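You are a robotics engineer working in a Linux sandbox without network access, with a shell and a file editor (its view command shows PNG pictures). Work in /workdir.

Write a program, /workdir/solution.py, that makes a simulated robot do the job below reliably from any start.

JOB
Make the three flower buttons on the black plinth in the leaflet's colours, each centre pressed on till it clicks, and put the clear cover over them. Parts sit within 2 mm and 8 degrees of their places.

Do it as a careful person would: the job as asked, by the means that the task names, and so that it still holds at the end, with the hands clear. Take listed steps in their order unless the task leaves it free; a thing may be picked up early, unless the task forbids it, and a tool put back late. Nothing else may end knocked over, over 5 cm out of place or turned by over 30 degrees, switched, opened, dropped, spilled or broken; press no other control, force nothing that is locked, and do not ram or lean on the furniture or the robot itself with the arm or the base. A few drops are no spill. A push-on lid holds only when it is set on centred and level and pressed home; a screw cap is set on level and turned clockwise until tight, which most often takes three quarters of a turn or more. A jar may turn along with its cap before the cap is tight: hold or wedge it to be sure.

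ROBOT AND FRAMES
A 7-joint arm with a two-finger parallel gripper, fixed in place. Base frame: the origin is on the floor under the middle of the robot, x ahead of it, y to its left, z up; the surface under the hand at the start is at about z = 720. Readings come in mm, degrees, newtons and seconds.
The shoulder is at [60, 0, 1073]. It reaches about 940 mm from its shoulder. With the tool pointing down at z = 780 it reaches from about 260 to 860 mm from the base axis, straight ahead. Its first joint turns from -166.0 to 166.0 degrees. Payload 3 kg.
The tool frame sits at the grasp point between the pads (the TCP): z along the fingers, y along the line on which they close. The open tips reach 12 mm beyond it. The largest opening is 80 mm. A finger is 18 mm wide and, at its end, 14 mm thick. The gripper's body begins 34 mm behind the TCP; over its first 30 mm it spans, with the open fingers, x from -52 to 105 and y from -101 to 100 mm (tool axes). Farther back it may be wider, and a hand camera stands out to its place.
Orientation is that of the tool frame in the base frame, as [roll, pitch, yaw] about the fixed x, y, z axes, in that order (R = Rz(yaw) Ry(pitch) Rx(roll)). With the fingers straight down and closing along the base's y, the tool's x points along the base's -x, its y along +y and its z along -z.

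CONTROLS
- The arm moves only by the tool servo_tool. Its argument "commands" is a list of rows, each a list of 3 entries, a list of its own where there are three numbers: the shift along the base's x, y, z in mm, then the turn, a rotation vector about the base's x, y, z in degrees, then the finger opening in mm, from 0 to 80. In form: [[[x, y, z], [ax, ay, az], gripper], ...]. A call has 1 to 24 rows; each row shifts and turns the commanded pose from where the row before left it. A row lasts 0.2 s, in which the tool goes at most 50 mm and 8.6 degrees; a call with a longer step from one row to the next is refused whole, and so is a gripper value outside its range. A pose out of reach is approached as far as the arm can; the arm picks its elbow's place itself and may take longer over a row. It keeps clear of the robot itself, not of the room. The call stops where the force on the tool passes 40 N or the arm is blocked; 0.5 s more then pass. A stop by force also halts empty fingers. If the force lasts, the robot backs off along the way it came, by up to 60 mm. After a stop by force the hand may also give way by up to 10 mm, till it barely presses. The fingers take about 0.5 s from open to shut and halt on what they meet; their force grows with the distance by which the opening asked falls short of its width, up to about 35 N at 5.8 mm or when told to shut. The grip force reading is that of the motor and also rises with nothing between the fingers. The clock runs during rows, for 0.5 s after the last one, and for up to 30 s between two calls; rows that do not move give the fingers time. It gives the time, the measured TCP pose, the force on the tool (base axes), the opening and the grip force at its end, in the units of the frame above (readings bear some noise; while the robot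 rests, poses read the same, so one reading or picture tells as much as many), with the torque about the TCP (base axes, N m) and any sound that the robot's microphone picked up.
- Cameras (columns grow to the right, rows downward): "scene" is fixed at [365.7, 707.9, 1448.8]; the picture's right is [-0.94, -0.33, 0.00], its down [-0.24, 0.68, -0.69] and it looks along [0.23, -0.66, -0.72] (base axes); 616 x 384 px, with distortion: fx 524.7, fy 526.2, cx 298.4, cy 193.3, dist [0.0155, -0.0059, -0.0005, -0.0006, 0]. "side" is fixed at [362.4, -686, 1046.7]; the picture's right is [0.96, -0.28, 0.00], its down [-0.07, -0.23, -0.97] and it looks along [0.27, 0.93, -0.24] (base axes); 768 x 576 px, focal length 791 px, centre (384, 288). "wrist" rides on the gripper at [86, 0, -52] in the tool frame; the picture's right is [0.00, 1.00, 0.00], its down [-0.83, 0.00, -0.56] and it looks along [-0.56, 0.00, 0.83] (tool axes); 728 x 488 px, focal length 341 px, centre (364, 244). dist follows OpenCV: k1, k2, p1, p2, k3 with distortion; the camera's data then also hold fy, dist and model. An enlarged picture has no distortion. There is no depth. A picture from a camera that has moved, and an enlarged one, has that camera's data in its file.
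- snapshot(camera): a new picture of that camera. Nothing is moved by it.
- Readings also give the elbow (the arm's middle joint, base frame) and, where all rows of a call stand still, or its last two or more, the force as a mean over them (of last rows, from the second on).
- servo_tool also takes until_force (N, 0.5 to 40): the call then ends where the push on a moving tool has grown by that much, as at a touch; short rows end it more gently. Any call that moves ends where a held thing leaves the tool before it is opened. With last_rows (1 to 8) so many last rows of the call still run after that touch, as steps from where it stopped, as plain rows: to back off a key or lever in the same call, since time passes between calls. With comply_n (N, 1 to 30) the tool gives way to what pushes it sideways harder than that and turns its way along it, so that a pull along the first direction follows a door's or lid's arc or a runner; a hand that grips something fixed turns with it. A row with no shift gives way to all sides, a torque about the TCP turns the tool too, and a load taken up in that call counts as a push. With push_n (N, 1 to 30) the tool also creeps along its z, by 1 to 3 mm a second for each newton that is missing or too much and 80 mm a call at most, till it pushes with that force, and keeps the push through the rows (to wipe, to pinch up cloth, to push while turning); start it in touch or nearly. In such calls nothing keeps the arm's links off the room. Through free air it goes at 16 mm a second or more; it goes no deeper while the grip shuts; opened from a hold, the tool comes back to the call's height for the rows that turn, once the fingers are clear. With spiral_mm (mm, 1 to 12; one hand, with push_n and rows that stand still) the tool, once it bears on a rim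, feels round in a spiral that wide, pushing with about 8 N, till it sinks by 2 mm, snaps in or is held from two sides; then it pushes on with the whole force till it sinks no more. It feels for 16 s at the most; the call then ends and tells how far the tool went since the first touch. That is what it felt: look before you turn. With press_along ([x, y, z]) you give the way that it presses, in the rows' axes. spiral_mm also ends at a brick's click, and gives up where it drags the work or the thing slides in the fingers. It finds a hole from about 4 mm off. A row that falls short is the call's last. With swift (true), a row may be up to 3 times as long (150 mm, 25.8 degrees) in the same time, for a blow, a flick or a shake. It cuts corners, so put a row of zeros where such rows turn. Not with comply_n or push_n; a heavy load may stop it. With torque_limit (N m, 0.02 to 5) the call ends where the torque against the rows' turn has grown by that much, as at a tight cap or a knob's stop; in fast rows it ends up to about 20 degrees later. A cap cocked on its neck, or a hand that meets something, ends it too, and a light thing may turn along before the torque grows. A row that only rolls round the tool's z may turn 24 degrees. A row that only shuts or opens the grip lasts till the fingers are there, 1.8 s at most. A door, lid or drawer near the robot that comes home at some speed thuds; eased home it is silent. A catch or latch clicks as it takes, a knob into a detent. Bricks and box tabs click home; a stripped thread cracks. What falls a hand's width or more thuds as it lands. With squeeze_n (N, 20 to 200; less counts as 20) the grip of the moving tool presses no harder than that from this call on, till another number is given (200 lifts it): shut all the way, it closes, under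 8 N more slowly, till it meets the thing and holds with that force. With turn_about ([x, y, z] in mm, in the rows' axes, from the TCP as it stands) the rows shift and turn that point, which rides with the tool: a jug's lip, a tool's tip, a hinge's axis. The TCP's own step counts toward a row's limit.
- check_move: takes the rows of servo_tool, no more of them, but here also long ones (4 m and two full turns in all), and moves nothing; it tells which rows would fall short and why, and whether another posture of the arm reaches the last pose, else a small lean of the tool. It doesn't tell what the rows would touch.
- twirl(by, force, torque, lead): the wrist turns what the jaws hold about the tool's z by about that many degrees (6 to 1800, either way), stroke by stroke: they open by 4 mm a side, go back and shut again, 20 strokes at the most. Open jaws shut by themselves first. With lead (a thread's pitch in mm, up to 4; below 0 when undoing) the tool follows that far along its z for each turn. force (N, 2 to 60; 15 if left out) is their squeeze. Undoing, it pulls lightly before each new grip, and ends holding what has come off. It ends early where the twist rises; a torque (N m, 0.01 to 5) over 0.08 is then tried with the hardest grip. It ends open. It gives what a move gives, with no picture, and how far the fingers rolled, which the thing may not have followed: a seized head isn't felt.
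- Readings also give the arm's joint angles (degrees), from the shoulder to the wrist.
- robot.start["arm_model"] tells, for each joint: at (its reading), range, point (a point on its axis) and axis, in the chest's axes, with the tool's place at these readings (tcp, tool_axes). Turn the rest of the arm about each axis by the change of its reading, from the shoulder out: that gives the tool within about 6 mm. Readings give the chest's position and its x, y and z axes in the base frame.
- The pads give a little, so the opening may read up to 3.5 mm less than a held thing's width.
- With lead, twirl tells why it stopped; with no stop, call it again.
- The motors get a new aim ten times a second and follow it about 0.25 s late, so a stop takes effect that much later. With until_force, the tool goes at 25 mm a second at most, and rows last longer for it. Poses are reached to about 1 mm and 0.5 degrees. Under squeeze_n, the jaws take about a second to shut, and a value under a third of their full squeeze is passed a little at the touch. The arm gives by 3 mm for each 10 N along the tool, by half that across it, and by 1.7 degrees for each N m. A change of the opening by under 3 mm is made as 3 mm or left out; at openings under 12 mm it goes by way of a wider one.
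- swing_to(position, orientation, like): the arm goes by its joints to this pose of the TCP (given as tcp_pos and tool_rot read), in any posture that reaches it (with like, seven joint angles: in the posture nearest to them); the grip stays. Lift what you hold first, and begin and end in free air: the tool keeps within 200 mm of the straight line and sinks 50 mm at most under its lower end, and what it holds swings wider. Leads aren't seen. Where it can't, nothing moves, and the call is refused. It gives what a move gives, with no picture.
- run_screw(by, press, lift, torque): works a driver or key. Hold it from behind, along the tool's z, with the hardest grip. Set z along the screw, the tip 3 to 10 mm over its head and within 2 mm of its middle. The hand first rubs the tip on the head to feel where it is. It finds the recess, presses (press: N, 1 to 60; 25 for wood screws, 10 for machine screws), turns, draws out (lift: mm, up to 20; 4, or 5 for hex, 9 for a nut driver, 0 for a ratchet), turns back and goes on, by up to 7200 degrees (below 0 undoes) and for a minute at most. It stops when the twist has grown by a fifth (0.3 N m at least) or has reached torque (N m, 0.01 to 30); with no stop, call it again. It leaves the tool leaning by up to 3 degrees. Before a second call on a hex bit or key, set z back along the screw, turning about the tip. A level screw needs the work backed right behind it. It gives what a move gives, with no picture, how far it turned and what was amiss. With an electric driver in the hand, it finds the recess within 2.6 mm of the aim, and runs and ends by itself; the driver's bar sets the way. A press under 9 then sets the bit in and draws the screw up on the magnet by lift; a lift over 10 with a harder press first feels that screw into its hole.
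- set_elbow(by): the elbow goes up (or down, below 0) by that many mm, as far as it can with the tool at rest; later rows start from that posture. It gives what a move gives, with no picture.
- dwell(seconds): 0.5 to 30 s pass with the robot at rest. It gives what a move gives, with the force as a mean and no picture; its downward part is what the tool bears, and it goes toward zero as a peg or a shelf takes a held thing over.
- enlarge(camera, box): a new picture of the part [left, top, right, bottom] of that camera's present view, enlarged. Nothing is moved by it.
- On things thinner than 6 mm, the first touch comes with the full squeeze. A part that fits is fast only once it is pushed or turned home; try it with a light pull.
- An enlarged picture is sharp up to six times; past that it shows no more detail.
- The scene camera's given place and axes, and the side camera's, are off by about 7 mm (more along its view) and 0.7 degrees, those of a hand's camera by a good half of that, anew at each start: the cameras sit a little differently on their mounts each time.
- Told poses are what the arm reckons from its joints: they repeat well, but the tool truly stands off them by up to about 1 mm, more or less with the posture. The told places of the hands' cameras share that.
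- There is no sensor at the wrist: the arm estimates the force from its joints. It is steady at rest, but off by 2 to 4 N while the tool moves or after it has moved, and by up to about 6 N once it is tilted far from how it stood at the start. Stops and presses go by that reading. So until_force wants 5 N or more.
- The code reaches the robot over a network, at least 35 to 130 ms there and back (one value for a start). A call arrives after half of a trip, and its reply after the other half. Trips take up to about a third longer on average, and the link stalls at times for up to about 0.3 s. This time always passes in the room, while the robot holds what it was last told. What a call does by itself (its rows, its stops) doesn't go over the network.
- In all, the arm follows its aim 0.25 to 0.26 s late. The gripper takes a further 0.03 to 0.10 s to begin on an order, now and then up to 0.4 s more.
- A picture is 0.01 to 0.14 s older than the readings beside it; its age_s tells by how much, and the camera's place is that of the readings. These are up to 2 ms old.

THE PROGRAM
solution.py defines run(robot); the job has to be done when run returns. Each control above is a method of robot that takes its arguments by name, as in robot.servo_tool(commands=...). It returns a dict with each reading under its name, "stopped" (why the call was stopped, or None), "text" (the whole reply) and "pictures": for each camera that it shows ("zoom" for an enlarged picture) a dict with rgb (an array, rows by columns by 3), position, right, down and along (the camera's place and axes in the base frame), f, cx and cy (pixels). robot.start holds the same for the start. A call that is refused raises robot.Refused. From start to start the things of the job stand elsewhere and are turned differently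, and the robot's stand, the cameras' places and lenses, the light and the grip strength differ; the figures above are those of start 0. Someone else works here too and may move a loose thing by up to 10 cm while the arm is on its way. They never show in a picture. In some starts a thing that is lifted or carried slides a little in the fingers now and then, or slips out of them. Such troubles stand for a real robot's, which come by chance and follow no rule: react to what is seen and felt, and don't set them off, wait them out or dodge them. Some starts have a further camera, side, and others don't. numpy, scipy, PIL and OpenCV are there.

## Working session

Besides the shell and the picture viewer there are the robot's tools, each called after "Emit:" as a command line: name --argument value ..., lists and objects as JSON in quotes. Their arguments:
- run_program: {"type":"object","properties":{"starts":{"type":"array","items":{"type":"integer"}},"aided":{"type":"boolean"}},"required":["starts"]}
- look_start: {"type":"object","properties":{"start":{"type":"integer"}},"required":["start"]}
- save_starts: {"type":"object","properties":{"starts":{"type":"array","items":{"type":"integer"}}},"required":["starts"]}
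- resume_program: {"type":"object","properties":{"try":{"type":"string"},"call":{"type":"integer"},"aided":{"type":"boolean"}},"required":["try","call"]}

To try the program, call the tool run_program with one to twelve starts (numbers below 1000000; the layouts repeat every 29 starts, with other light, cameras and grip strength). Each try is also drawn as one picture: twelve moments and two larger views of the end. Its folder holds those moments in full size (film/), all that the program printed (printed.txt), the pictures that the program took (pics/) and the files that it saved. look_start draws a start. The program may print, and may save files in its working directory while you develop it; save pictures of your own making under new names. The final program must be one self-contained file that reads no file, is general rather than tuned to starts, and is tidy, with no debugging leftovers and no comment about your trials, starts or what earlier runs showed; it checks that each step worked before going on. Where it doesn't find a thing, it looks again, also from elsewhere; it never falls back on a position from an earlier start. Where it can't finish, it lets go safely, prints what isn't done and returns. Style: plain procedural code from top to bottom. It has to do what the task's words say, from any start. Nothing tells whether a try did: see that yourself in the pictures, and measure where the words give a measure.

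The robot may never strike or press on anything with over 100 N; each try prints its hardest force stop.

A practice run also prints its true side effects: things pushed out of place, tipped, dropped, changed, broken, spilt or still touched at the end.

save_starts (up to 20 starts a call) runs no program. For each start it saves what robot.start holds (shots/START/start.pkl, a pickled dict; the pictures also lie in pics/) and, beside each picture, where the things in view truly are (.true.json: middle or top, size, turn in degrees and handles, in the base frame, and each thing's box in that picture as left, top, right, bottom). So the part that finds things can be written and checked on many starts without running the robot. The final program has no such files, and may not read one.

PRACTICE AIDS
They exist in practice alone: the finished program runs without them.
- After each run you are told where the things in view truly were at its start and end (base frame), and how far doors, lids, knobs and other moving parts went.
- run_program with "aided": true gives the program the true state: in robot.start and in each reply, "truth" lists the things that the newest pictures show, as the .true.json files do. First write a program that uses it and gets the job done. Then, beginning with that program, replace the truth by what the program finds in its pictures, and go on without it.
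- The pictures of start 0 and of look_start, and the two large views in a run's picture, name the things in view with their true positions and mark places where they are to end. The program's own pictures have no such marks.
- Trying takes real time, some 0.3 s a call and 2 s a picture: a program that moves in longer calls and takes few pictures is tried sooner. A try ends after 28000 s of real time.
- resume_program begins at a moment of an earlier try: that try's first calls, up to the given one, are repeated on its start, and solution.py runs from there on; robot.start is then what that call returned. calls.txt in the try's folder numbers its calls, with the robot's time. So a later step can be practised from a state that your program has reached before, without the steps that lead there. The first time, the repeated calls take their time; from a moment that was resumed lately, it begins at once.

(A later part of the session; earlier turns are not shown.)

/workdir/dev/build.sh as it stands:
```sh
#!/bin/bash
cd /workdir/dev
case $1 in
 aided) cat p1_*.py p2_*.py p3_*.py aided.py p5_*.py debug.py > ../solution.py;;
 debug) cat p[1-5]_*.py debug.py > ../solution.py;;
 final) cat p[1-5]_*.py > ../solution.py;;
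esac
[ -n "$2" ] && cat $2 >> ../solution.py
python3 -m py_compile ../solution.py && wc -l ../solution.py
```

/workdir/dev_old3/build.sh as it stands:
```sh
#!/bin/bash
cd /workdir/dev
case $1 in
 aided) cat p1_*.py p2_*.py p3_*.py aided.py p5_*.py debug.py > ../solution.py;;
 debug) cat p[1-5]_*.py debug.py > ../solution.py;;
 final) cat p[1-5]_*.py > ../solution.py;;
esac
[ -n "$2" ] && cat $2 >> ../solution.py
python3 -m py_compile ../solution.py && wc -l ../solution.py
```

```bash
cd /workdir/dev; cat p5_job.py
```

```text
# ---------------------------------------------------------------- looking closely

LEAST_AGREEMENT = {"back": 0.55, "large": 0.5, "small": 0.5, "centre": 0.3, "cover": 0.45, "seats": 0.33}
OTHER_SIDES = (0.0, 60.0, -50.0, 120.0)


def guesses_for(kind, pose):
    """The ways in which a thing at about this pose may rest."""
    place = shift(*pose[:3, 3])
    if kind in PETALS:
        return [place @ turn(z=yaw) for yaw in range(0, 72, 6)]
    if kind == "back":
        return [place] + [place @ turn(z=way) @ turn(y=TIPPED) for way in range(0, 360, 20)]
    return [place, place @ shift(z=10.0) @ turn(x=180.0)] if kind == "centre" else [pose @ turn(z=yaw) for yaw in range(-3, 4)]


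def looks_right(views, thing, pose):
    """Whether each view shows the thing's outline at about this pose, and a ring's colour."""
    kind = thing["kind"]
    scores = [best_fit([view], kind, [pose], 1.0, (1.0, 1.0, 0.1, 1.0, 1.0, 1.0))[0] for view in views]
    return min(scores, default=0.0) > LEAST_AGREEMENT[kind] and (kind not in PETALS or colour_of(views, kind, pose) == thing["colour"])


def inspect(thing):
    """Look at the thing from above and fit it there: the views, or none if it is not in its place."""
    kind, pose = thing["kind"], thing["pose"]
    turned = OTHER_SIDES[misses_at(kind, pose) % len(OTHER_SIDES)]
    travel(viewpoint(pose[:3, 3], 130.0 if kind == "cover" else 85.0, 50.0, turned), 80.0)
    views = look_at(kind, pose, 16.0)
    pose = best_fit(views, kind, guesses_for(kind, pose), 12.0 if kind == "centre" else 7.0, RESTING)[1]
    slack = (3.0, 3.0, 1.0, 8.0, 8.0, 8.0) if tilt_of(pose) > 10.0 else RESTING
    pose = fit(views, kind, pose, slack, (0.8, 0.5, 0.4))
    if not looks_right(views, thing, pose):
        return []
    thing.update(pose=pose, slack=slack)
    return views


def views_round(place, size, height, ahead):
    """Views of a square about the place, from three sides."""
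    views = []
    for turned in (-60.0, 40.0, 140.0):
        travel(viewpoint(place, height, ahead, turned), 80.0)
        views += look(box_points(place - [size, size, 12.0], place + [size, size, 12.0], 1000.0), 0.0)
    return views


def search(thing):
    """Look round the thing's last place for it, however it may lie: close views of it, or none."""
    kind, colour, place = thing["kind"], thing["colour"], np.r_[thing["pose"][:2, 3], TABLE + 22.0]
    size, heights, tried = abs(corners_of(kind)).max(), TABLE + np.arange(0.0, 50.0, 3.0) + 30.0 * (kind == "cover"), []
    for _, rough, _ in fallen_poses(views_round(place, 90.0 + size, 170.0 + size, -25.0), kind, colour, place, 90.0, heights, 6):
        if len(tried) < 3 and all(apart(rough, other) > 12.0 for other in tried):
            tried.append(rough)
            views = views_round(rough[:3, 3], size + 14.0, 65.0 + size, 20.0)
            for _, pose, slack in fallen_poses(views, kind, colour, rough[:3, 3], 14.0, rough[2, 3] + np.arange(-12.0, 12.1, 1.0), 2)[:1]:
                if looks_right(views, thing, pose):
                    thing.update(pose=pose, slack=slack, fallen=True)
                    return views
    return []


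def locate(kind, colour):
    """Find a loose part of this kind, surveying the table anew where need be: the thing and close views of it."""
    corners = [state["middle"] + [x, y, 0] for x in (-90, 90) for y in (-90, 90)]
    rim = [state["middle"] + 260.0 * direction(angle) for angle in range(0, 360, 40)]
    for attempt in range(4):
        thing = next((thing for thing in state["things"] if (thing["kind"], thing["colour"]) == (kind, colour)), None)
        if thing:
            views = [] if thing["fallen"] else inspect(thing)
            views = views or (search(thing) if thing["fallen"] or attempt else [])
            if views:
                return thing, views
            state["misses"].append((kind, thing["pose"]))
        survey()
    for place in corners + [place for place in rim if 330.0 < np.hypot(*place[:2]) < 930.0]:
        thing = {"kind": kind, "colour": colour, "pose": shift(*place), "fallen": True}
        views = search(thing)
        if views:
            state["things"].insert(0, thing)
            return thing, views
    return None, []


def check_plinth():
    """Make sure of the plinth's place and, by its label and the parts on it, of which way round it stands."""
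    for _ in range(5):
        if state["plinth checked"]:
            return True
        pose, views = state["plinth"], []
        for side in (-1, 1):
            spot = apply(pose, [0, side * 105.0, 0])
            travel(viewpoint(spot, 100.0, 86.0, bearing(-side * pose[:3, 1]) - bearing(spot)), 80.0)
            views += look_at("plinth", pose, 10.0)
        pose = best_fit(views, "plinth", guesses_for("plinth", pose) + guesses_for("plinth", pose @ turn(z=180.0)), 6.0, RESTING)[1]
        sureness = label_side(views, pose) + agreement(views, "seats", pose) - agreement(views, "seats", pose @ turn(z=180.0))
        pose = pose @ turn(z=180.0 * (sureness < 0))
        if abs(sureness) > 0.04 and min((agreement([view], "seats", pose) for view in views), default=0.0) > LEAST_AGREEMENT["seats"]:
            state.update({"plinth": pose, "plinth checked": True})
        else:
            state["misses"].append(("plinth", state["plinth"]))
            survey()
    return state["plinth checked"]


def see_plinth():
    """Look at the plinth, which is easily pushed, from where the hand is: its pose, or None after a new survey if it is gone."""
    views = look_at("plinth", state["plinth"], 4.0)
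    guesses = [state["plinth"] @ turn(z=yaw) for yaw in (-3.0, -1.5, 0.0, 1.5, 3.0)]
    pose = best_fit(views, "plinth", guesses, 5.0, (2.0, 2.0, 0.4, 0.1, 0.1, 1.0))[1]
    if agreement(views, "seats", pose) < LEAST_AGREEMENT["seats"]:
        state["plinth checked"] = False
        survey()
        return None
    state["plinth"] = nudged(state["plinth"], difference(state["plinth"], pose) * [1, 1, 0, 0, 0, 1])
    return pose


# ---------------------------------------------------------------- picking up

# Per kind: the width between the pads, how much wider they come in, and the fingertips' level in the part's frame.
GRIPS = {"back": (7.0, 8.0, 1.3), "large": (39.7, 10.0, -3.5), "small": (28.3, 10.0, -2.6),
         "centre": (15.0, 7.0, 1.0), "cover": (57.0, 13.0, -10.0)}
HOVER = 32.0


def lowest_tip(tool, width):
    return apply(tool, [(x, y * width / 2, TIP) for x in (-9.0, 9.0) for y in (-1, 1)])[:, 2].min()


def pitched(heading, pitch, place=(0.0, 0.0, 0.0)):
    """A tool pose that leans about the line on which the fingers close; above 0 the hand camera goes up."""
    return tool_pose(place, heading, pitch * direction(heading + 90.0))


def grasp_pose(thing, heading, pitch, aside):
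    """The tool with its pads about the part's axis and its lowest fingertip at the proper level; the angles are in the part's frame."""
    kind = thing["kind"]
    width, _, level = GRIPS[kind]
    # With a leaning tool, the low centre is only reached by the pads' lower corner.
    aside += {"cover": 12.0, "centre": np.sign(pitch) * np.clip(0.14 * (abs(pitch) - 12.0), 0.0, 3.0)}.get(kind, 0.0)
    local = pitched(heading, pitch) @ shift(aside, 0, -8.0)
    if kind in PETALS:
        offset, radius = PETALS[kind]
        level -= 3.0 * np.sin(np.radians(abs(pitch)))
        local = local @ shift(y=np.sign(np.cos(np.radians(5 * bearing(local[:3, 1])))) * (offset + radius - width / 2))
    return thing["pose"] @ shift(z=level - lowest_tip(local, width)) @ local


def clutter_cost(tool, opening, thing):
    """A cost for low parts of the hand over anything but bare table."""
    cost = 0.0
    for points, weight in ((BODY_POINTS, 8.0), (finger_points(opening), 12.0 * (thing["fallen"] or thing["kind"] in ("back", "centre")))):
        points = apply(tool, points)
        low = np.clip((TABLE + 36.0 - points[:, 2]) / 15.0, 0.0, 1.0) * (np.hypot(*(points - thing["pose"][:3, 3])[:, :2].T) > 18.0)
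        over = low * on_map(state["clutter"], points)
        cost += weight * (0.5 * over.max() + over.sum() / (low.sum() + 1.0))
    return cost


def best_option(options, opening):
    """Of options (cost, tool pose, thing, plan) the plan that, all told, suits the hand best; None if it reaches none."""
    ranked = []
    for cost, tool, thing, plan in options:
        heading = tool_angles(tool)[0]
        blocked = sum(apart(tool, other) < 25.0 and abs(wrapped(heading - tool_angles(other)[0], 180.0)) < 20.0 for other in state["blocked"])
        ranked.append((cost + awkwardness(tool) + 8.0 * blocked, tool, thing, plan))
    least, best = np.inf, None
    for cost, tool, thing, plan in sorted(ranked, key=lambda option: option[0]):
        if cost < least and leaflet_gap(tool) > 5.0:
            gap = clearance(tool, opening, thing["pose"])
            cost += 2.0 * max(5.0 - gap, 0.0) + 30.0 * (gap < 0.5) + clutter_cost(tool, opening, thing)
            if cost < least and (tilt_of(tool) < 32.0 or reachable(*poses_between(state["tool"], tool, 150.0, 40.0))):
                least, best = cost, plan
    return best


def plan_grasp(thing):
    """The best heading, pitch and shift aside to take the thing with, or None."""
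    kind, options = thing["kind"], []
    headings = (0.0, 180.0) if kind == "cover" else np.arange(18.0, 360.0, 36.0) if kind in PETALS else np.arange(0.0, 360.0, 7.5)
    pitches = (0.0,) if kind == "cover" else np.arange(-35.0, 36.0, 5.0)
    for plan in product(headings, pitches, (0.0, -4.0, 4.0) if thing["fallen"] and kind not in PETALS else (0.0,)):
        tool = grasp_pose(thing, *plan)
        options.append((abs(plan[1]) / 3.0 + abs(plan[2]) + 15.0 * abs(tool[2, 1]), tool, thing, plan))
    return best_option(options, sum(GRIPS[kind][:2]))


def draw_nearer(thing):
    """Slide the cover toward the robot with the fingertips on its top, till the hand has room to take it."""
    pose = thing["pose"]
    inward = -np.sign(pose[:3, 1] @ pose[:3, 3]) * unit(pose[:3, 1] * [1, 1, 0])
    distance = 8.0 + next((d for d in range(5, 80, 5) if plan_grasp({**thing, "pose": shift(*d * inward) @ pose})), 80.0)
    options = []
    for heading, sign in ((bearing(-inward), -1.0), (bearing(inward), 1.0)):
        for pitch in np.arange(0.0, 26.0, 5.0):
            tool = pitched(heading, sign * pitch)
            tool = shift(*pose[:3, 3] - [0, 0, lowest_tip(tool, 80.0)] - apply(tool, [0, 0, TIP]) * [1, 1, 0]) @ tool
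            options.append((awkwardness(tool) + pitch / 5.0 + 2.0 * max(10.0 - clearance(tool, 80.0, pose), 0.0), tool))
    cost, tool = min(options, key=lambda option: option[0])
    if np.isfinite(cost) and travel(shift(z=HOVER) @ tool, 80.0):
        if agreement(look_at("cover", pose), "cover", pose) > 0.15 and move(shift(z=5.0) @ tool, step=10.0) and lower(shift(z=-5.0) @ tool, 1.0) > 1.0:
            move(shift(*distance * inward) @ state["tool"], step=3.0, push_n=8.0, press_along=[0.0, 0.0, -1.0])
            thing["pose"] = shift(*distance * inward) @ pose
        rise(HOVER)


def let_go():
    state["load"] = NO_LOAD
    set_grip(state["width"] + 7.0)


def grasp(thing, views, aim, width):
    """Shut the fingers on the thing, in the tool pose that aim gives for it: its pose in the tool frame, or None."""
    kind, closing = thing["kind"], aim(thing)[:3, 1]
    above = shift(*HOVER * unit([0, 0, 1.0] - closing[2] * closing))
    if not travel(above @ aim(thing), width + GRIPS[kind][1]):
        state["blocked"].append(aim(thing))
        return None
    close_views = look_at(kind, thing["pose"])
    score, pose = best_fit(close_views, kind, [thing["pose"]], 2.0, np.minimum(thing["slack"], 1.0))
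    if score < 0.6 * LEAST_AGREEMENT[kind]:
        return None
    thing["pose"] = fit(views[-2:] + close_views, kind, pose, thing["slack"], (0.8, 0.5, 0.4), thing["pose"])
    tool, state["width"] = aim(thing), width
    settle(above @ tool, 0.5)
    # A ring that lies flat is taken with the fingertips on what it lies on.
    if lower(tool, 5.0) > (-GRIPS[kind][2] - 0.3 if kind in PETALS else 1.5):
        state["blocked"].append(tool)
        move(above @ tool, step=15.0)
        return None
    set_grip(0.0)
    if not width - 4.0 < state["opening"] < width + 3.5:
        thing["fallen"] = True
        let_go()
        move(above @ tool, step=15.0)
        return None
    held = inverse(tool) @ thing["pose"]
    held[0:3:2, 3] = (inverse(state["tool"]) @ thing["pose"])[0:3:2, 3]
    state["load"] = apply(held, corners_of(kind))
    state["things"] = [other for other in state["things"] if other is not thing]
    return held


def pick(thing, views, floor=-np.inf):
    """Take hold of the part as it is to be set, with the fingertips over a floor: its pose in the tool frame, or None."""
    plan, width = plan_grasp(thing), GRIPS[thing["kind"]][0]

    def aim(thing):
        tool = grasp_pose(thing, *plan)
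        return shift(z=max(floor - lowest_tip(tool, width), 0.0)) @ tool

    if plan is None and thing["kind"] == "cover":
        draw_nearer(thing)
    return plan and grasp(thing, views, aim, width)


def leave(thing, pose):
    """Open the hand and go up, and remember that the part lies somehow near this pose, or near where it was lost."""
    thing.update(pose=pose if holding() else shift(*state["dropped"]), fallen=True)
    state["things"].insert(0, thing)
    let_go()
    rise(HOVER, 10.0)


def set_down(thing, held, pose):
    """Put the held part down in this pose."""
    tool = pose @ inverse(held)
    if holding() and travel(shift(z=20.0) @ tool):
        lower(tool)
    leave(thing, pose)


# ---------------------------------------------------------------- turning a fallen part over

# Per kind: the width across its rim, and the rim's level in its frame.
RIMS = {"back": (2 * DISC_RADIUS, -1.0), "centre": (15.0, 3.0), "large": (40.5, 0.0), "small": (28.9, 0.0)}
# At the last pitch the hand camera keeps the part off the table. Only a ring, which has to pass the upright, is let go so.
PITCHES = (0.0, 14.0, -11.0, 28.0, -22.0, 42.0, -33.0, 53.0, -52.0)


def rim_grasp_pose(thing, heading, pitch):
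    """The tool with its pads' lower corner across the part's rim and the fingertips just over what it lies on."""
    kind, pose = thing["kind"], thing["pose"]
    width, level = RIMS[kind]
    rim = apply(pose, circle(PETALS[kind][0], level, 5)[:, :3] if kind in PETALS else [[0, 0, level]])
    order = np.argsort(rim @ direction(heading + 90.0))
    middle, floor = rim[order[[0, -1]]].mean(0), apply(pose, corners_of(kind))[:, 2].min()
    inset = min(middle[2] - floor + 0.5, 6.0)
    tool = pitched(heading, pitch, middle) @ shift((9.0 - inset) * np.clip(pitch / 40.0, -1.0, 1.0), 0, inset - TIP)
    return shift(z=max(min(floor + 1.5, middle[2] - 2.0) - lowest_tip(tool, width), 0.0)) @ tool


def turn_over(thing, views):
    """Take a part that lies the wrong way up, and put it on bare table turned as far toward upright as the hand can lean."""
    kind, axis, options = thing["kind"], thing["pose"][:3, 2], []
    first, step = (bearing(thing["pose"][:3, 0]), 36.0 if kind in PETALS else 18.0) if abs(axis[2]) > 0.96 else (bearing(axis), 180.0)
    for plan in product(first + np.arange(0.0, 360.0, step), PITCHES[:-1]):
        tool = rim_grasp_pose(thing, *plan)
        upward = [(pitched(plan[0], pitch) @ inverse(tool))[2, :3] @ axis for pitch in (PITCHES if kind in PETALS else PITCHES[:-1])]
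        slants = np.degrees(np.arccos(np.minimum(upward, 0.75 if kind in PETALS else 0.96)))
        options.append((slants.min() / (1.5 if kind in PETALS else 4.0), tool, thing, (plan, PITCHES[np.argmin(slants)])))
    plan, pitch = best_option(options, RIMS[kind][0] + GRIPS[kind][1]) or (None, None)
    held = plan and grasp(thing, views, lambda thing: rim_grasp_pose(thing, *plan), RIMS[kind][0])
    if held is None:
        return
    rise(12.0, 4.0)
    options, hand = [], np.vstack([BODY_POINTS, finger_points(RIMS[kind][0]), state["load"]])
    for x, y in product(np.arange(-150.0, 151.0, 50.0), repeat=2):
        spot = state["middle"] + [x, y, 0]
        room = min(distance_to(spot[None] + [0, 0, 10.0], *obstacle) for obstacle in obstacles())
        crowding = max(70.0 - room, 0.0) / 5.0 + 30.0 * round_about(state["clutter"], shift(*spot), 0.0, 20.0, 40.0).mean()
        for heading in range(0, 360, 30):
            tool = pitched(heading, pitch, spot)
            tool = shift(z=TABLE + 1.0 - apply(tool, hand)[:, 2].min()) @ tool
            cost = crowding + apart(tool, state["tool"]) / 100.0 + max(60.0 - spare_reach(tool), 0.0) / 10.0
            options.append((cost, tool, {**thing, "pose": tool @ held}, tool @ held))
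    pose = best_option(options, RIMS[kind][0] + 7.0)
    set_down(thing, held, thing["pose"] if pose is None else pose)


# ---------------------------------------------------------------- setting the parts

# Per kind: how far over its seat it first meets its guide, and the height over the plinth that the fingertips keep there.
ENTRY = {"back": 7.0, "large": 11.0, "small": 8.0, "centre": 5.0, "cover": 6.0}
FLOOR = {"back": 2.7, "large": 0.7, "small": 5.7, "centre": 8.7, "cover": 0.0}
IN_HAND = {"back": (1.5, 0.5, 1.5, 1.0, 6.0, 1.0), "large": (2.0, 0.5, 2.0, 2.0, 5.0, 2.0), "small": (2.0, 0.5, 2.0, 2.0, 5.0, 2.0),
           "centre": (1.0, 0.3, 0.5, 0.3, 0.5, 0.3), "cover": (2.0, 0.3, 1.0, 0.2, 2.0, 0.2)}


def plan_seat(kind, held, seat):
    """Of the turns in which the part is rightly seated, the one that suits the hand best."""
    costs = {}
    for yaw in range(0, 360, {"large": 72, "small": 72, "cover": 180}.get(kind, 10)):
        goal = proper_pose(kind, seat) @ turn(z=yaw)
        tool = goal @ inverse(held)
        costs[yaw] = awkwardness(tool) + 2.0 * max(6.0 - clearance(tool, GRIPS[kind][0] + 7.0, goal), 0.0)
    return min(costs, key=costs.get)


def see_held(kind, held):
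    """Look at the part in the fingers, where it may have slid or swung: its pose in the tool frame, or None if unseen."""
    views = [from_tool(view) for view in look_at(kind, state["tool"] @ held, 10.0)]
    pitch = bearing(-held[2::-2, 2]) * (kind == "back")
    guesses = [nudged(held, [0, 0, sunk, 0, angle, 0]) for sunk in ((0.0,) if kind == "centre" else (0.0, 3.0, 6.0))
               for angle in {0.0, -pitch / 2, -pitch}]
    score, pose = best_fit(views, "bare centre" if kind == "centre" else kind, guesses, (6.0, 0.6), IN_HAND[kind])
    return pose if score > 0.33 else None


def see_seat(kind, seat):
    """Look at the plinth and at the seat's post: the part's proper pose, or None if the plinth is gone."""
    plinth = see_plinth()
    if plinth is None:
        return None
    goal = plinth @ on_plinth(kind, seat)
    if kind not in ("back", "cover"):
        post = plinth @ on_plinth("back", seat)
        score, post = best_fit(look(apply(post, [[0, 0, 8.0]]), 12.0), "post", [post], 2.0, (0.5, 0.5, 0.05, 0.1, 0.1, 0.1))
        if score > 0.45:
            goal[:2, 3] = post[:2, 3]
    return goal


def press_home(clicks):
    """Push the centre down till it has clicked and bears firmly: whether it clicked since the given count."""
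    for _ in range(10):
        if state["force"][2] > (9.0 if state["clicks"] > clicks else 26.0) or not servo([np.array([0, 0, -1.5, 0, 0, 0])]):
            break
    return state["clicks"] > clicks


def insert(kind, goal, held, feeling):
    """Lower the part onto its seat, feeling round for it if told to: whether it went on."""
    tool = goal @ inverse(held)
    above = shift(z=ENTRY[kind] + 3.0) @ tool
    bottom = tool[2, 3] + max(goal[2, 3] - SEATED[kind] + FLOOR[kind] - lowest_tip(tool, GRIPS[kind][0]), 0.0)
    near = 3.5 if kind in ("back", "centre") else 2.5
    if not move(above, step=10.0):
        return False
    settle(above, 0.25)
    short = lower(at_height(tool, bottom)) if holding() else np.inf
    if short > near and holding():
        short = lower(at_height(state["tool"], bottom), 1.0, 12.0)
    if short > max(near, ENTRY[kind] - 3.0) and feeling and holding():
        servo([STILL] * 3, push_n=8.0, spiral_mm=3.0, press_along=[0.0, 0.0, -1.0])
        short = state["tool"][2, 3] - bottom
    return short < near and holding()


def turned_from(goal, pose):
    """By how much a ring is turned against its proper pose."""
    return wrapped(bearing(pose[:3, 0]) - bearing(goal[:3, 0]), 72.0)


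def sits_right(kind, goal):
    """Look at the part that was set down: whether it lies in its place."""
    turns = range(-36, 36, 6) if kind in PETALS else [0]
    score, pose = best_fit(look_at(kind, goal, 8.0), kind, [goal @ turn(z=yaw) for yaw in turns], 5.0, (1.0, 1.0, 0.3, 3.0, 3.0, 5.0))
    return score > LEAST_AGREEMENT[kind] and apart(goal, pose) < 4.0 and tilt_of(pose) < 6.0 and (kind not in PETALS or abs(turned_from(goal, pose)) < 5.0)


def place(thing, grasped, seat):
    """Lift the part, carry it to its seat and set it there: whether it sits right."""
    kind, held, clicks, tries, unseen = thing["kind"], grasped, state["clicks"], 0, 0
    rise(12.0, 4.0)
    for _ in range(8):
        if tries > 4 or unseen > 1 or not holding() or not check_plinth():
            break
        spin = turn(z=plan_seat(kind, held, seat))
        hover = shift(z=ENTRY[kind] + (30.0 if kind == "cover" else 20.0)) @ proper_pose(kind, seat) @ spin
        goal = see_seat(kind, seat) if holding() and travel(hover @ inverse(held)) else None
        seen = None if goal is None else see_held(kind, grasped)
        if seen is None:
            unseen += goal is not None
            continue
        held, state["load"] = seen, apply(seen, corners_of(kind))
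        home = insert(kind, goal @ spin, held, tries > 1)
        if kind == "centre":
            home = (home or state["clicks"] > clicks) and press_home(clicks)
        if home:
            let_go()
            rise(HOVER, 10.0, 2)
            if kind == "centre" or sits_right(kind, goal):
                return True
            state["things"].insert(0, {**thing, "pose": goal, "fallen": True})
            return False
        tries += 1
        rise(ENTRY[kind] + 10.0, 4.0)
    set_down(thing, held, thing["pose"])
    return False


def on_seat(thing, seat):
    """Whether the part lies on its guide, down at its seat."""
    goal, pose = proper_pose(thing["kind"], seat), thing["pose"]
    along = abs(pose[:3, 0] @ goal[:3, 0]) if thing["kind"] == "cover" else 1.0
    return apart(goal, pose) < 5.0 and abs(pose[2, 3] - goal[2, 3]) < 3.5 and pose[2, 2] > 0.99 and along > 0.995


def finish_on_seat(thing, views, seat):
    """Turn a ring on its post the right way, or press a centre home where it sits: whether the part now sits right."""
    kind = thing["kind"]
    goal = proper_pose(kind, seat)
    if kind != "centre" and (kind not in PETALS or abs(turned_from(goal, thing["pose"])) < 4.0):
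        state["things"] = [other for other in state["things"] if other is not thing]
        return True
    held = pick(thing, views, state["plinth"][2, 3] + FLOOR[kind])
    if held is None:
        return False
    pose = state["tool"] @ held
    if kind in PETALS:
        move(pose @ turn(z=-turned_from(goal, pose)) @ inverse(held))
    elif press_home(state["clicks"]):
        let_go()
        rise(HOVER, 10.0)
        return True
    leave(thing, pose)
    return False


# ---------------------------------------------------------------- the job

def begin(robot):
    """Take stock of the robot, learn how its hand camera sits and survey the table."""
    wrist, scene = (robot.start["pictures"][camera] for camera in ("wrist", "scene"))
    state.clear()
    state.update({"robot": robot, "clicks": 0, "grip": 80.0, "load": NO_LOAD, "mount": np.eye(4), "leaflet": None, "sweeps": 0,
                  "built": [], "things": [], "misses": [], "blocked": [], "plinth checked": False})
    note(robot.start)
    state["camera"] = inverse(state["tool"]) @ told_pose(wrist)
    state["lens"] = {"f": wrist["f"], "middle": np.array([wrist["cx"], wrist["cy"]]), "size": wrist["rgb"].shape[1::-1]}
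    along = np.array(scene["along"])
    state["middle"] = scene["position"] + along * (TABLE - scene["position"][2]) / along[2]
    state.update({"corner": np.round(state["middle"][:2]) - MAP // 2, "plinth": shift(*state["middle"] + [0, 0, PLINTH_TOP])})
    unwind(sweep_poses()[0])
    survey(calibrate())


def add_part(kind, colour, seat):
    """Do one step of the leaflet: whether it is done."""
    for _ in range(12):
        thing, views = locate(kind, colour) if check_plinth() else (None, [])
        if thing is None:
            return False
        if on_seat(thing, seat):
            if finish_on_seat(thing, views, seat):
                return True
        elif kind in RIMS and thing["pose"][2, 2] < 0.5:
            turn_over(thing, views)
        else:
            held = pick(thing, views)
            if held is not None and place(thing, held, seat):
                return True
    return False


def flower_right(seat):
    """Look whether the seat's rings still lie as they should. The step of one that does not is to be done again."""
    travel(viewpoint(proper_pose("back", seat)[:3, 3], 85.0, 50.0), 80.0)
    plinth = see_plinth()
    for kind, colour, _ in [step for step in STEPS if step[0] in PETALS and step[2] == seat and plinth is not None]:
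        if not sits_right(kind, plinth @ on_plinth(kind, seat)):
            state["built"].remove((kind, seat))
            state["things"].insert(0, {"kind": kind, "colour": colour, "pose": proper_pose(kind, seat), "fallen": True})
            return False
    return plinth is not None


def run(robot):
    begin(robot)
    for _ in range(len(STEPS) + 8):
        if not steps_left() or not check_plinth():
            break
        kind, colour, seat = steps_left()[0]
        if all(flower_right(other) for other in {"centre": [seat], "cover": range(len(SEATS))}.get(kind, [])):
            if not add_part(kind, colour, seat):
                break
            state["built"].append((kind, seat))
    travel(viewpoint(520.0 * direction(bearing(state["tool"][:3, 3])), TABLE + 220.0, 0.0), 80.0)
    for kind, colour, seat in steps_left():
        print("Not done:", "the cover" if kind == "cover" else f"button {seat + 1}: {kind}" + (f" {colour} ring" if colour else ""))
```

```bash
cd /workdir/dev; cat debug.py; cat x_drop.py; cat x_flip.py; cat k12.py; cat crop.py; cat ev1.py; cat sm.py; cat lg.sh; cat ed.py
```

```text
# ======== development logging
import time as _time, sys as _sys
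np.set_printoptions(precision=2, suppress=True, linewidth=200)
_log = {"calls": 0, "ims": [], "t": 0}
def _show(p): return None if p is None else '%s yaw %.1f tilt %.1f' % (p[:3, 3], bearing(p[:3, 0]), np.degrees(np.arccos(np.clip(p[2, 2], -1, 1))))
def _say(*a):
    with open("log.txt", "a") as f: print('[%d %.0fs]' % (_log["calls"], _log["t"]), *a, file=f)
class _Spy:
    def __init__(s, r): s._r = r; s.start = r.start; s.Refused = r.Refused
    def __getattr__(s, n):
        def f(**k):
            out = getattr(s._r, n)(**k); _log["calls"] += 1; _log["t"] = out.get("t", _log["t"]) if isinstance(out, dict) else _log["t"]
            if isinstance(out, dict) and out.get("truth"): _log.setdefault("truths", []).append((_log["calls"], out["truth"]))
            if n == "servo_tool":
                lines = [l for l in out["text"].split("\n") if l.split(":")[0] not in ("t","tcp_pos","tool_rot","ft_force","moment","opening","finger_force","joint angles","elbow","chest position","chest axes","mean force") and not l.startswith("joints allow")]
                _say('   servo', len(k["commands"]), {a: b for a, b in k.items() if a != "commands"} or '', 'g%.0f' % k["commands"][-1][2], out["tcp_pos"], out["tool_rot"], 'F', out["ft_force"], 'o', out["opening"], 'J', [round(j) for j in out["joint angles"]], *['!! ' + l for l in lines])
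            if n in ("swing_to", "check_move"): _say('   ' + n, out.get("tcp_pos"), out.get("joint angles"), out["text"][:100] if n == "check_move" else out["stopped"])
            return out
        return f
def _wrap(name, after):
    inner = globals()[name]
    def f(*a, **k):
        out = inner(*a, **k); after(out, *a, **k); return out
    globals()[name] = f
def _caller():
    for depth in range(3, 8):
        who = _sys._getframe(depth).f_code.co_name
        if who[0] != "<" and who != "f": return who
def _drawn(who, score, views, kind, pose):
    _say('agree', who, kind, '%.2f' % score, _show(pose), '| tool', _show(inverse(views[-1]["tool"]) @ pose), 'pic', views[-1].get("n"))
    _log.setdefault("fits", []).append((who, kind, score, pose, [v.get("n") for v in views]))
    im = views[-1]["rgb"].copy()
    for u in visible_outline(views[-1], kind, pose)[1]: cv2.circle(im, tuple(np.round(u * 16).astype(int).tolist()), 26, (0, 255, 0), -1, cv2.LINE_AA, 4)
    im = cv2.resize(im, (485, 325), interpolation=cv2.INTER_AREA)
    cv2.putText(im, '%d %s %s %.2f' % (_log["calls"], who, kind, score), (3, 34), 0, 0.5, (255, 255, 0), 1)
    cv2.imwrite('fit_%04d_%d_%s_%s.jpg' % (_log["calls"], len(_log["ims"]), who, kind.replace(" ", "")), im[:, :, ::-1]); _log["ims"].append(0)
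def _agreed(out, views, kind, pose):
    who = _caller()
    if views and who in ("see_plinth", "check_plinth", "draw_nearer") and len(views) == 1: _drawn(who, out, views, kind, pose)
def _fitted(out, views, kind, *a):
    who = _caller()
    if views and who in ("see_held", "sits_right", "looks_right", "grasp", "see_seat"): _drawn(who, out[0], views, kind, out[1])
def _viewed(out, picture):
    out["n"] = _log["calls"]
    _log.setdefault("views", {})[_log["calls"]] = {**{k: out[k] for k in ("told", "pose", "f", "middle", "tool", "opening", "load")}, "built": list(state["built"])}
def _surveyed(out, *a):
    _say('SURVEY plinth', _show(state.get("plinth")), state["plinth checked"], [(t["kind"][0] + (t["colour"] or "")[:1], *np.round(t["pose"][:2, 3]).astype(int).tolist()) for t in state["things"]])
    im = np.hstack([state["colours"].astype(np.uint8), np.uint8(state["clutter"][..., None] * [255, 255, 255])])
    for t in state["things"] + [{"kind": "plinth", "colour": "", "pose": state["plinth"]}]:
        c = np.int32(t["pose"][:2, 3] - state["corner"]).tolist(); cv2.circle(im, c, 24, (0, 255, 0), 1); cv2.putText(im, t["kind"] + (t["colour"] or ""), (c[0] + 24, c[1]), 0, 0.4, (255, 255, 0), 1)
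    cv2.imwrite('map_%04d.jpg' % _log["calls"], im[:, :, ::-1])
def _planned(out, t):
    if out is None: return _say('plan', t["kind"], None)
    tool, opening = grasp_pose(t, *out), sum(GRIPS[t["kind"]][:2])
    _say('plan', t["kind"], _show(t["pose"]), np.array(out), 'gap %.1f reach %.1f clutter %.1f' % (clearance(tool, opening, t["pose"]), spare_reach(tool), clutter_cost(tool, opening, t)))
def _truth(kind, colour, near):
    r = state["robot"]._r
    if not r.start.get("truth"): return
    T = r.snapshot(camera="scene").get("truth", []) + r.snapshot(camera="wrist").get("truth", [])
    key = {"back": "button back", "centre": "button centre", "cover": "cover"}.get(kind, str(colour) + " petal")
    T = sorted((t for t in T if key in t["name"]), key=lambda t: np.linalg.norm(np.array(t["centre"]) - near))
    return [(t["centre"], t.get("yaw"), t.get("tilt")) for t in T[:1]]
_note = note
def note(reply):
    had = holding(); out = _note(reply)
    if had and not holding(): _say('NOTE LOST', steps_left()[0], state["dropped"])
    return out
_wrap("agreement", _agreed)
_wrap("best_fit", _fitted)
_wrap("hand_view", _viewed)
_wrap("survey", _surveyed)
_wrap("plan_grasp", _planned)
_wrap("label_side", lambda out, *a: _say('label %.2f' % out))
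_wrap("solve_mount", lambda out, v, m: _say('mount', difference(np.eye(4), out[0]), 'score %.2f' % out[1]))
_wrap("pick", lambda out, t, *a: _say('PICK', t["kind"], t.get("colour"), _show(out)))
_wrap("search", lambda out, t: _say('NOTE SEARCH%s' % '-+'[bool(out)], t["kind"], _show(t["pose"]), 'TRUE', _truth(t["kind"], t["colour"], t["pose"][:3, 3])))
_wrap("leave", lambda out, t, p: _say('NOTE LEAVE', t["kind"], _show(t["pose"]), 'TRUE', _truth(t["kind"], t["colour"], t["pose"][:3, 3])))
_wrap("turn_over", lambda out, t, v: _say('NOTE TURN', t["kind"], _show(t["pose"])))
_wrap("finish_on_seat", lambda out, t, *a: _say('NOTE FINISH%s' % '-+'[bool(out)], t["kind"]))
_wrap("flower_right", lambda out, s: out or _say('NOTE FLOWER-', s))
_wrap("inspect", lambda out, t: out or _say('NOTE INSP-' + t["kind"]))
_wrap("insert", lambda out, k, g, h, f: _say('INSERT', k, out, 'off', (state["tool"] @ h)[:3, 3] - g[:3, 3], 'F', state["force"]))
_wrap("place", lambda out, t, h, s: _say('PLACE', t["kind"], t.get("colour"), s, out))
_run = run
def run(robot):
    import pickle
    try:
        spy = _Spy(robot); _run(spy)
        if robot.start.get("truth"): _log["end"] = spy.snapshot(camera="scene").get("truth", []) + spy.snapshot(camera="wrist").get("truth", [])
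    finally:
        _say('END done', len(state.get("built", [])), 'cpu %.0f' % _time.process_time())
        pickle.dump({"views": _log.get("views"), "truths": _log.get("truths"), "fits": _log.get("fits"), "end": _log.get("end"), **{k: state.get(k) for k in ("mount", "leaflet", "camera", "middle", "plinth", "table tint")}}, open("log.pkl", "wb"))


# ======== development only: let parts go in mid-air to practise the recovery
_servo, _drop = servo, {"rng": None, "plan": {}}
def servo(changes, **options):
    if _drop["rng"] is None:
        _drop["rng"] = rng = np.random.default_rng(int(abs(sum(state["robot"].start["pictures"]["scene"]["position"])) * 1000) + SEED)
        _drop["plan"] = {int(i): rng.uniform() for i in rng.choice(POOL, COUNT, replace=False)}
    step = len(state["built"])
    if holding() and step in _drop["plan"] and not options and len(changes) >= 5 and np.linalg.norm(np.sum(changes, 0)[:2]) > 15:
        k = int(_drop["plan"].pop(step) * (len(changes) - 2)); k = min(k, 20)
        rows = rows_of(changes[:k + 2])
        for row in rows[k:]: row[2] = min(state["opening"] + 10.0, 80.0)
        _say('NOTE HOOK', k, len(changes))
        state["robot"].servo_tool(commands=rows)
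        _servo([STILL] * 5)
        return False
    return _servo(changes, **options)


# ======== development only: flip rings to gather pictures of both faces
def run(robot):
    import pickle
    spy = _Spy(robot); begin(spy); check_plinth()
    try:
        for kind, colour, _ in STEPS[3:9]:
            thing, views = locate(kind, colour)
            held = pick(thing, views)
            if held is None: continue
            rise(12.0, 4.0)
            spots = [state["middle"] + [x, y, 0] for x in range(-150, 151, 25) for y in range(-150, 151, 25)]
            spot = max(spots, key=lambda s: min(min(distance_to(s[None] + [0, 0, 10.0], *o) for o in obstacles()), 70) - 300 * round_about(state["clutter"], shift(*s), 0.0, 25.0, 50.0).mean() - abs(np.hypot(*s[:2]) - 560) / 20)
            pose = thing["pose"].copy(); pose[:3, 3] = spot + [0, 0, 3.0]
            set_down(thing, held, pose)
            views = search(thing)
            if not views: continue
            thing["pose"] = thing["pose"] @ turn(x=180.0)
            turn_over(thing, views)
            search(thing)
    finally:
        _say('END done', 0, 'cpu %.0f' % _time.process_time())
        pickle.dump({"views": _log.get("views"), "fits": _log.get("fits"), **{k: state.get(k) for k in ("mount", "leaflet", "camera", "middle", "plinth", "table tint")}}, open("log.pkl", "wb"))
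exec(open('crop.py').read())
import re
D=[]
for d in sorted(glob.glob('/workdir/runs/03[01]*'))+['/workdir/runs/029_start37']:
    L,get=run_views(d)
    for l in open(d+'/log.txt'):
        m=re.match(r'\[(\d+) .*SEARCH\+ (large|small) .*TRUE \[\(.*, (\d+)\)\]',l)
        if m:
            n=int(m.group(1)); F=[f for f in L['fits'] if f[0]=='looks_right' and n-7<f[4][0]<=n][-3:]
            try: D.append((os.path.basename(d),n,m.group(2),int(m.group(3)),[(get(f[4][0]),f[3]) for f in F]))
            except KeyError: pass
pickle.dump(D,open('/tmp/rings.pkl','wb'))
print([(d[0][-2:],d[1],d[3]) for d in D])
ims=[];lab=[]
for d in [d for d in D if d[3]>100][:6]+[d for d in D if d[3]<100 and d[0][:3]=='031'][:4]:
    for v,p in d[4][:2]: ims.append(crop(v,p[:3,3],23 if d[2]=='large' else 17,280)); lab.append('%s %d t%d'%(d[0][-2:],d[1],d[3]))
sheet(ims,'m.png',5,280,lab)
# crop.py helper: crops(run, [(n, xyz, half_mm)], out)
exec(open('/workdir/dev/ev1.py').read())
def crop(v,p,half,size=300,over=None):
    p=np.array(p,float); c=project(v,[p])[0]; k=pixels_per_mm(v,p)*half; h=size/2
    im=cv2.warpAffine(v['rgb'],np.array([[h/k,0,h-c[0]*h/k],[0,h/k,h-c[1]*h/k]]),(size,size),flags=cv2.INTER_CUBIC)
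    if over:
        for u in visible_outline(v,*over)[1]: cv2.circle(im,tuple(np.round(((u-c)*h/k+h)*16).astype(int).tolist()),16,(0,255,0),-1,cv2.LINE_AA,4)
    return im
def near(L,a,b): return [n for n in sorted(L['views']) if a<=n<=b]
# reload a run's views offline
exec(open('/workdir/dev/off.py').read())
def run_views(d):
    L=pickle.load(open(d+'/log.pkl','rb')); files=sorted(glob.glob(d+'/pics/*.png')); files=[f for f in files if 'zoom' in f or 'wrist' in f]
    by={}
    for f in files:
        j=json.load(open(f[:-4]+'.json')); by.setdefault(tuple(np.round(j['position'],1))+(round(j['f']),round(j['cx'])),f)
    for k in ("mount","leaflet","camera","middle","plinth","table tint"):
        if L.get(k) is not None: state[k]=L[k]
    def get(n):
        v=dict(L['views'][n]); f=by[tuple(np.round(v['told'][:3,3],1))+(round(v['f']),round(v['middle'][0]+.5))]
        v['rgb']=cv2.imread(f)[:,:,::-1].copy(); v['file']=f; v['n']=n
        state['built']=v['built'] if 'built' in v else [(k,s) for k,c,s in STEPS[:v['done']]]
        return v
    return L,get
# compact summary of runs: sm.py 026 [more prefixes]
import sys,glob,re,pickle,numpy as np,os
def wrapped(a,p): return (a+p/2)%p-p/2
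for pre in sys.argv[1:]:
  for d in sorted(glob.glob('/workdir/runs/%s*'%pre),key=lambda d:int(d.split('start')[1])):
    L=open(d+'/log.txt').read().split('\n'); n=int(d.split('start')[1]); ev=[]
    for l in L:
        m=re.match(r'\[(\d+) (\d+)s\] +(.*)',l)
        if not m: continue
        c,t,r=m.groups()
        if r.startswith('END'): end=r[4:]+' t'+t
        elif 'left the tool' in r: ev.append(c+':SLIP')
        elif r.startswith('SURVEY') and int(c)>25: ev.append(c+':surv')
        elif r.startswith('PICK') and r.endswith('None'): ev.append(c+':pick-'+r.split()[1])
        elif r.startswith('INSERT') and 'False' in r: ev.append(c+':ins-'+r.split()[1])
        elif r.startswith('PLACE') and 'False' in r: ev.append(c+':place-'+r.split()[1])
        elif 'out of reach' in r: ev.append(c+':REACH')
        elif '!! stopped' in r and 'as much as was asked' not in r: ev.append(c+':STOP')
        elif '!! heard' in r and 'heard: snap' not in r: ev.append(c+':'+r.split('heard:')[1][:14].strip())
        elif r.startswith('agree draw_nearer'): ev.append(c+':draw')
        elif r.startswith('NOTE'): ev.append(c+':'+r.split()[1])
    s=''
    E=pickle.load(open(d+'/log.pkl','rb')).get('end')
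    if E:
        E={(t['name'],*t['centre']):t for t in E}.values(); P=[t for t in E if 'plinth' in t['name']][0]; a=np.radians(P['yaw']); R=np.array([[np.cos(a),np.sin(a)],[-np.sin(a),np.cos(a)]]); bad=[]; k=0; worst=0
        for t in E:
            nm=t['name']; xy=R@(np.array(t['centre'][:2])-P['centre'][:2]); z=t['centre'][2]; y=t['yaw']-P['yaw']
            if 'petal' in nm:
                x={'orange':-55,'white':-55,'pink':0,'yellow':0,'green':55,'red':55}[nm.split()[1]]; ye=abs(wrapped(y-36*('small' in nm),72)); zz=754 if 'small' in nm else 751
            elif 'button' in nm: x=55*np.clip(round(xy[0]/55),-1,1); ye=0; zz=761 if 'centre' in nm else 751
            elif 'cover' in nm: x=0; ye=abs(wrapped(y,180)); zz=757.5
            else: continue
            k+=1; worst=max(worst,ye)
            if np.hypot(xy[0]-x,xy[1])>2.3 or ye>6 or abs(z-zz)>1.1 or t.get('tilt',0)>5: bad.append('%s(%.0f,%.0f,%.0f y%.0f t%s)'%(nm.replace(' petal ring','').replace('button ',''),xy[0]-x,xy[1],z-zz,ye,t.get('tilt')))
        s=('OK%d y%.0f'%(k,worst) if not bad else 'BAD '+' '.join(bad[:3])+' +%d'%max(len(bad)-3,0))
    print('%s L%d %s snaps%d %s |'%(os.path.basename(d),n%29,end,sum('heard: snap' in l for l in L),s),' '.join(ev[:24]))
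#!/bin/bash
# lg.sh run from to [width]
awk -v a=$2 -v b=$3 '{c=substr($1,2)+0} c>=a && c<=b' /workdir/runs/$1/log.txt | sed -e 's/  */ /g' -e 's/, / /g' -e "s/{'until_force': 6.0}/UF/" -e 's/: the force on the tool changed by as much as was asked.*//' -e 's/agree //' -e 's/servo /s/' | cut -c1-${4:-170}
def sub(f,a,b,n=1):
    f='/workdir/dev/'+f; s=open(f).read(); assert a in s,(f,a); open(f,'w').write(s.replace(a,b,n))
def func(f,name,new):
    import re
    f='/workdir/dev/'+f; s=open(f).read(); m=re.search(r'^def %s\(.*?(?=^\S|\Z)'%name,s,re.S|re.M); assert m,name
    body=m.group(0); tail=body[len(body.rstrip('\n')):]
    open(f,'w').write(s[:m.start()]+new.strip('\n')+tail+s[m.end():] if new else s[:m.start()]+s[m.end():])
```

```bash
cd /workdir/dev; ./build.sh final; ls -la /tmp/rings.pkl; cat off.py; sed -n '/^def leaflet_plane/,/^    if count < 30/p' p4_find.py
```

```text
1681 ../solution.py
-rw-r--r-- 1 agent agent 102402126 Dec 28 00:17 /tmp/rings.pkl
# offline helpers: load the program's functions and saved pictures
import sys, json, glob, os, pickle, time, cv2, numpy as np
for _f in sorted(glob.glob('/workdir/dev/p[0-9]_*.py')): exec(compile(open(_f).read(),_f,'exec'))
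np.set_printoptions(precision=2,suppress=True,linewidth=170)
NOM=np.eye(4); NOM[:3,:3]=Rotation.from_matrix(np.array([[0,1,0],[-.827,0,-.562],[-.562,0,.827]]).T).as_matrix(); NOM[:3,3]=[86.5,0,-52.5]
state.update(mount=np.eye(4),built=[],load=NO_LOAD)
def loadv(f,opening=80):
    d=json.load(open(f[:-4]+'.json')); d['rgb']=cv2.imread(f)[:,:,::-1].copy()
    state['tool']=told_pose(d)@inverse(NOM); state['opening']=opening
    v=hand_view(d); v['file']=f; return v
def draw(view,kind,pose,im=None,col=(0,255,0)):
    im=view['rgb'].copy() if im is None else im
    for u in visible_outline(view,kind,pose)[1]: cv2.circle(im,tuple(np.round(u*16).astype(int).tolist()),20,col,-1,cv2.LINE_AA,4)
    return im
def sheet(ims,out,cols=3,w=480,labels=None):
    t=[]
    for i,im in enumerate(ims):
        im=cv2.resize(im,(w,int(w*im.shape[0]/im.shape[1])),interpolation=cv2.INTER_AREA)
        if labels: cv2.putText(im,str(labels[i]),(3,14),0,0.45,(255,255,0),1)
        t.append(im)
    h=max(i.shape[0] for i in t); t=[np.vstack([i,np.zeros((h-i.shape[0],w,3),np.uint8)]) for i in t]
    while len(t)%cols: t.append(np.zeros_like(t[0]))
    cv2.imwrite(out,np.vstack([np.hstack(t[i:i+cols]) for i in range(0,len(t),cols)])[:,:,::-1])
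def show(p): return '%s yaw %.1f tilt %.1f'%(p[:3,3],bearing(p[:3,0]),tilt_of(p))
def leaflet_plane(points):
    """The leaning plane that holds most of these points: its origin at the foot, x sideways, z out of the paper."""
    options = []
    for yaw in bearing(state["middle"]) - 90.0 + np.arange(-45.0, 45.0, 0.25):
        plane = shift(z=TABLE) @ turn(z=yaw) @ turn(x=90.0 - LEAFLET_LEAN)
        depths = np.sort(apply(inverse(plane), points)[:, 2])
        counts = np.searchsorted(depths, depths + 4.0) - np.arange(len(depths))
        first = np.argmax(counts)
        back = np.median(depths[first:first + counts[first]]) / np.cos(np.radians(LEAFLET_LEAN))
        options.append((counts[first], shift(*-back * direction(yaw + 90.0)) @ plane))
    return max(options, key=lambda option: option[0])


def find_leaflet(views, matches):
    """The leaflet's plane and, along its foot, the distance to the nearest paper; None if too little print is seen."""
    points, misses, sound = triangulate(views, matches, state["mount"])
    points = points[sound & (abs(misses) < 2.0) & (abs(points[:, 2] - TABLE - 150.0) < 125.0)]
    count, plane = leaflet_plane(points) if len(points) else (0, None)
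    if count < 30:
```

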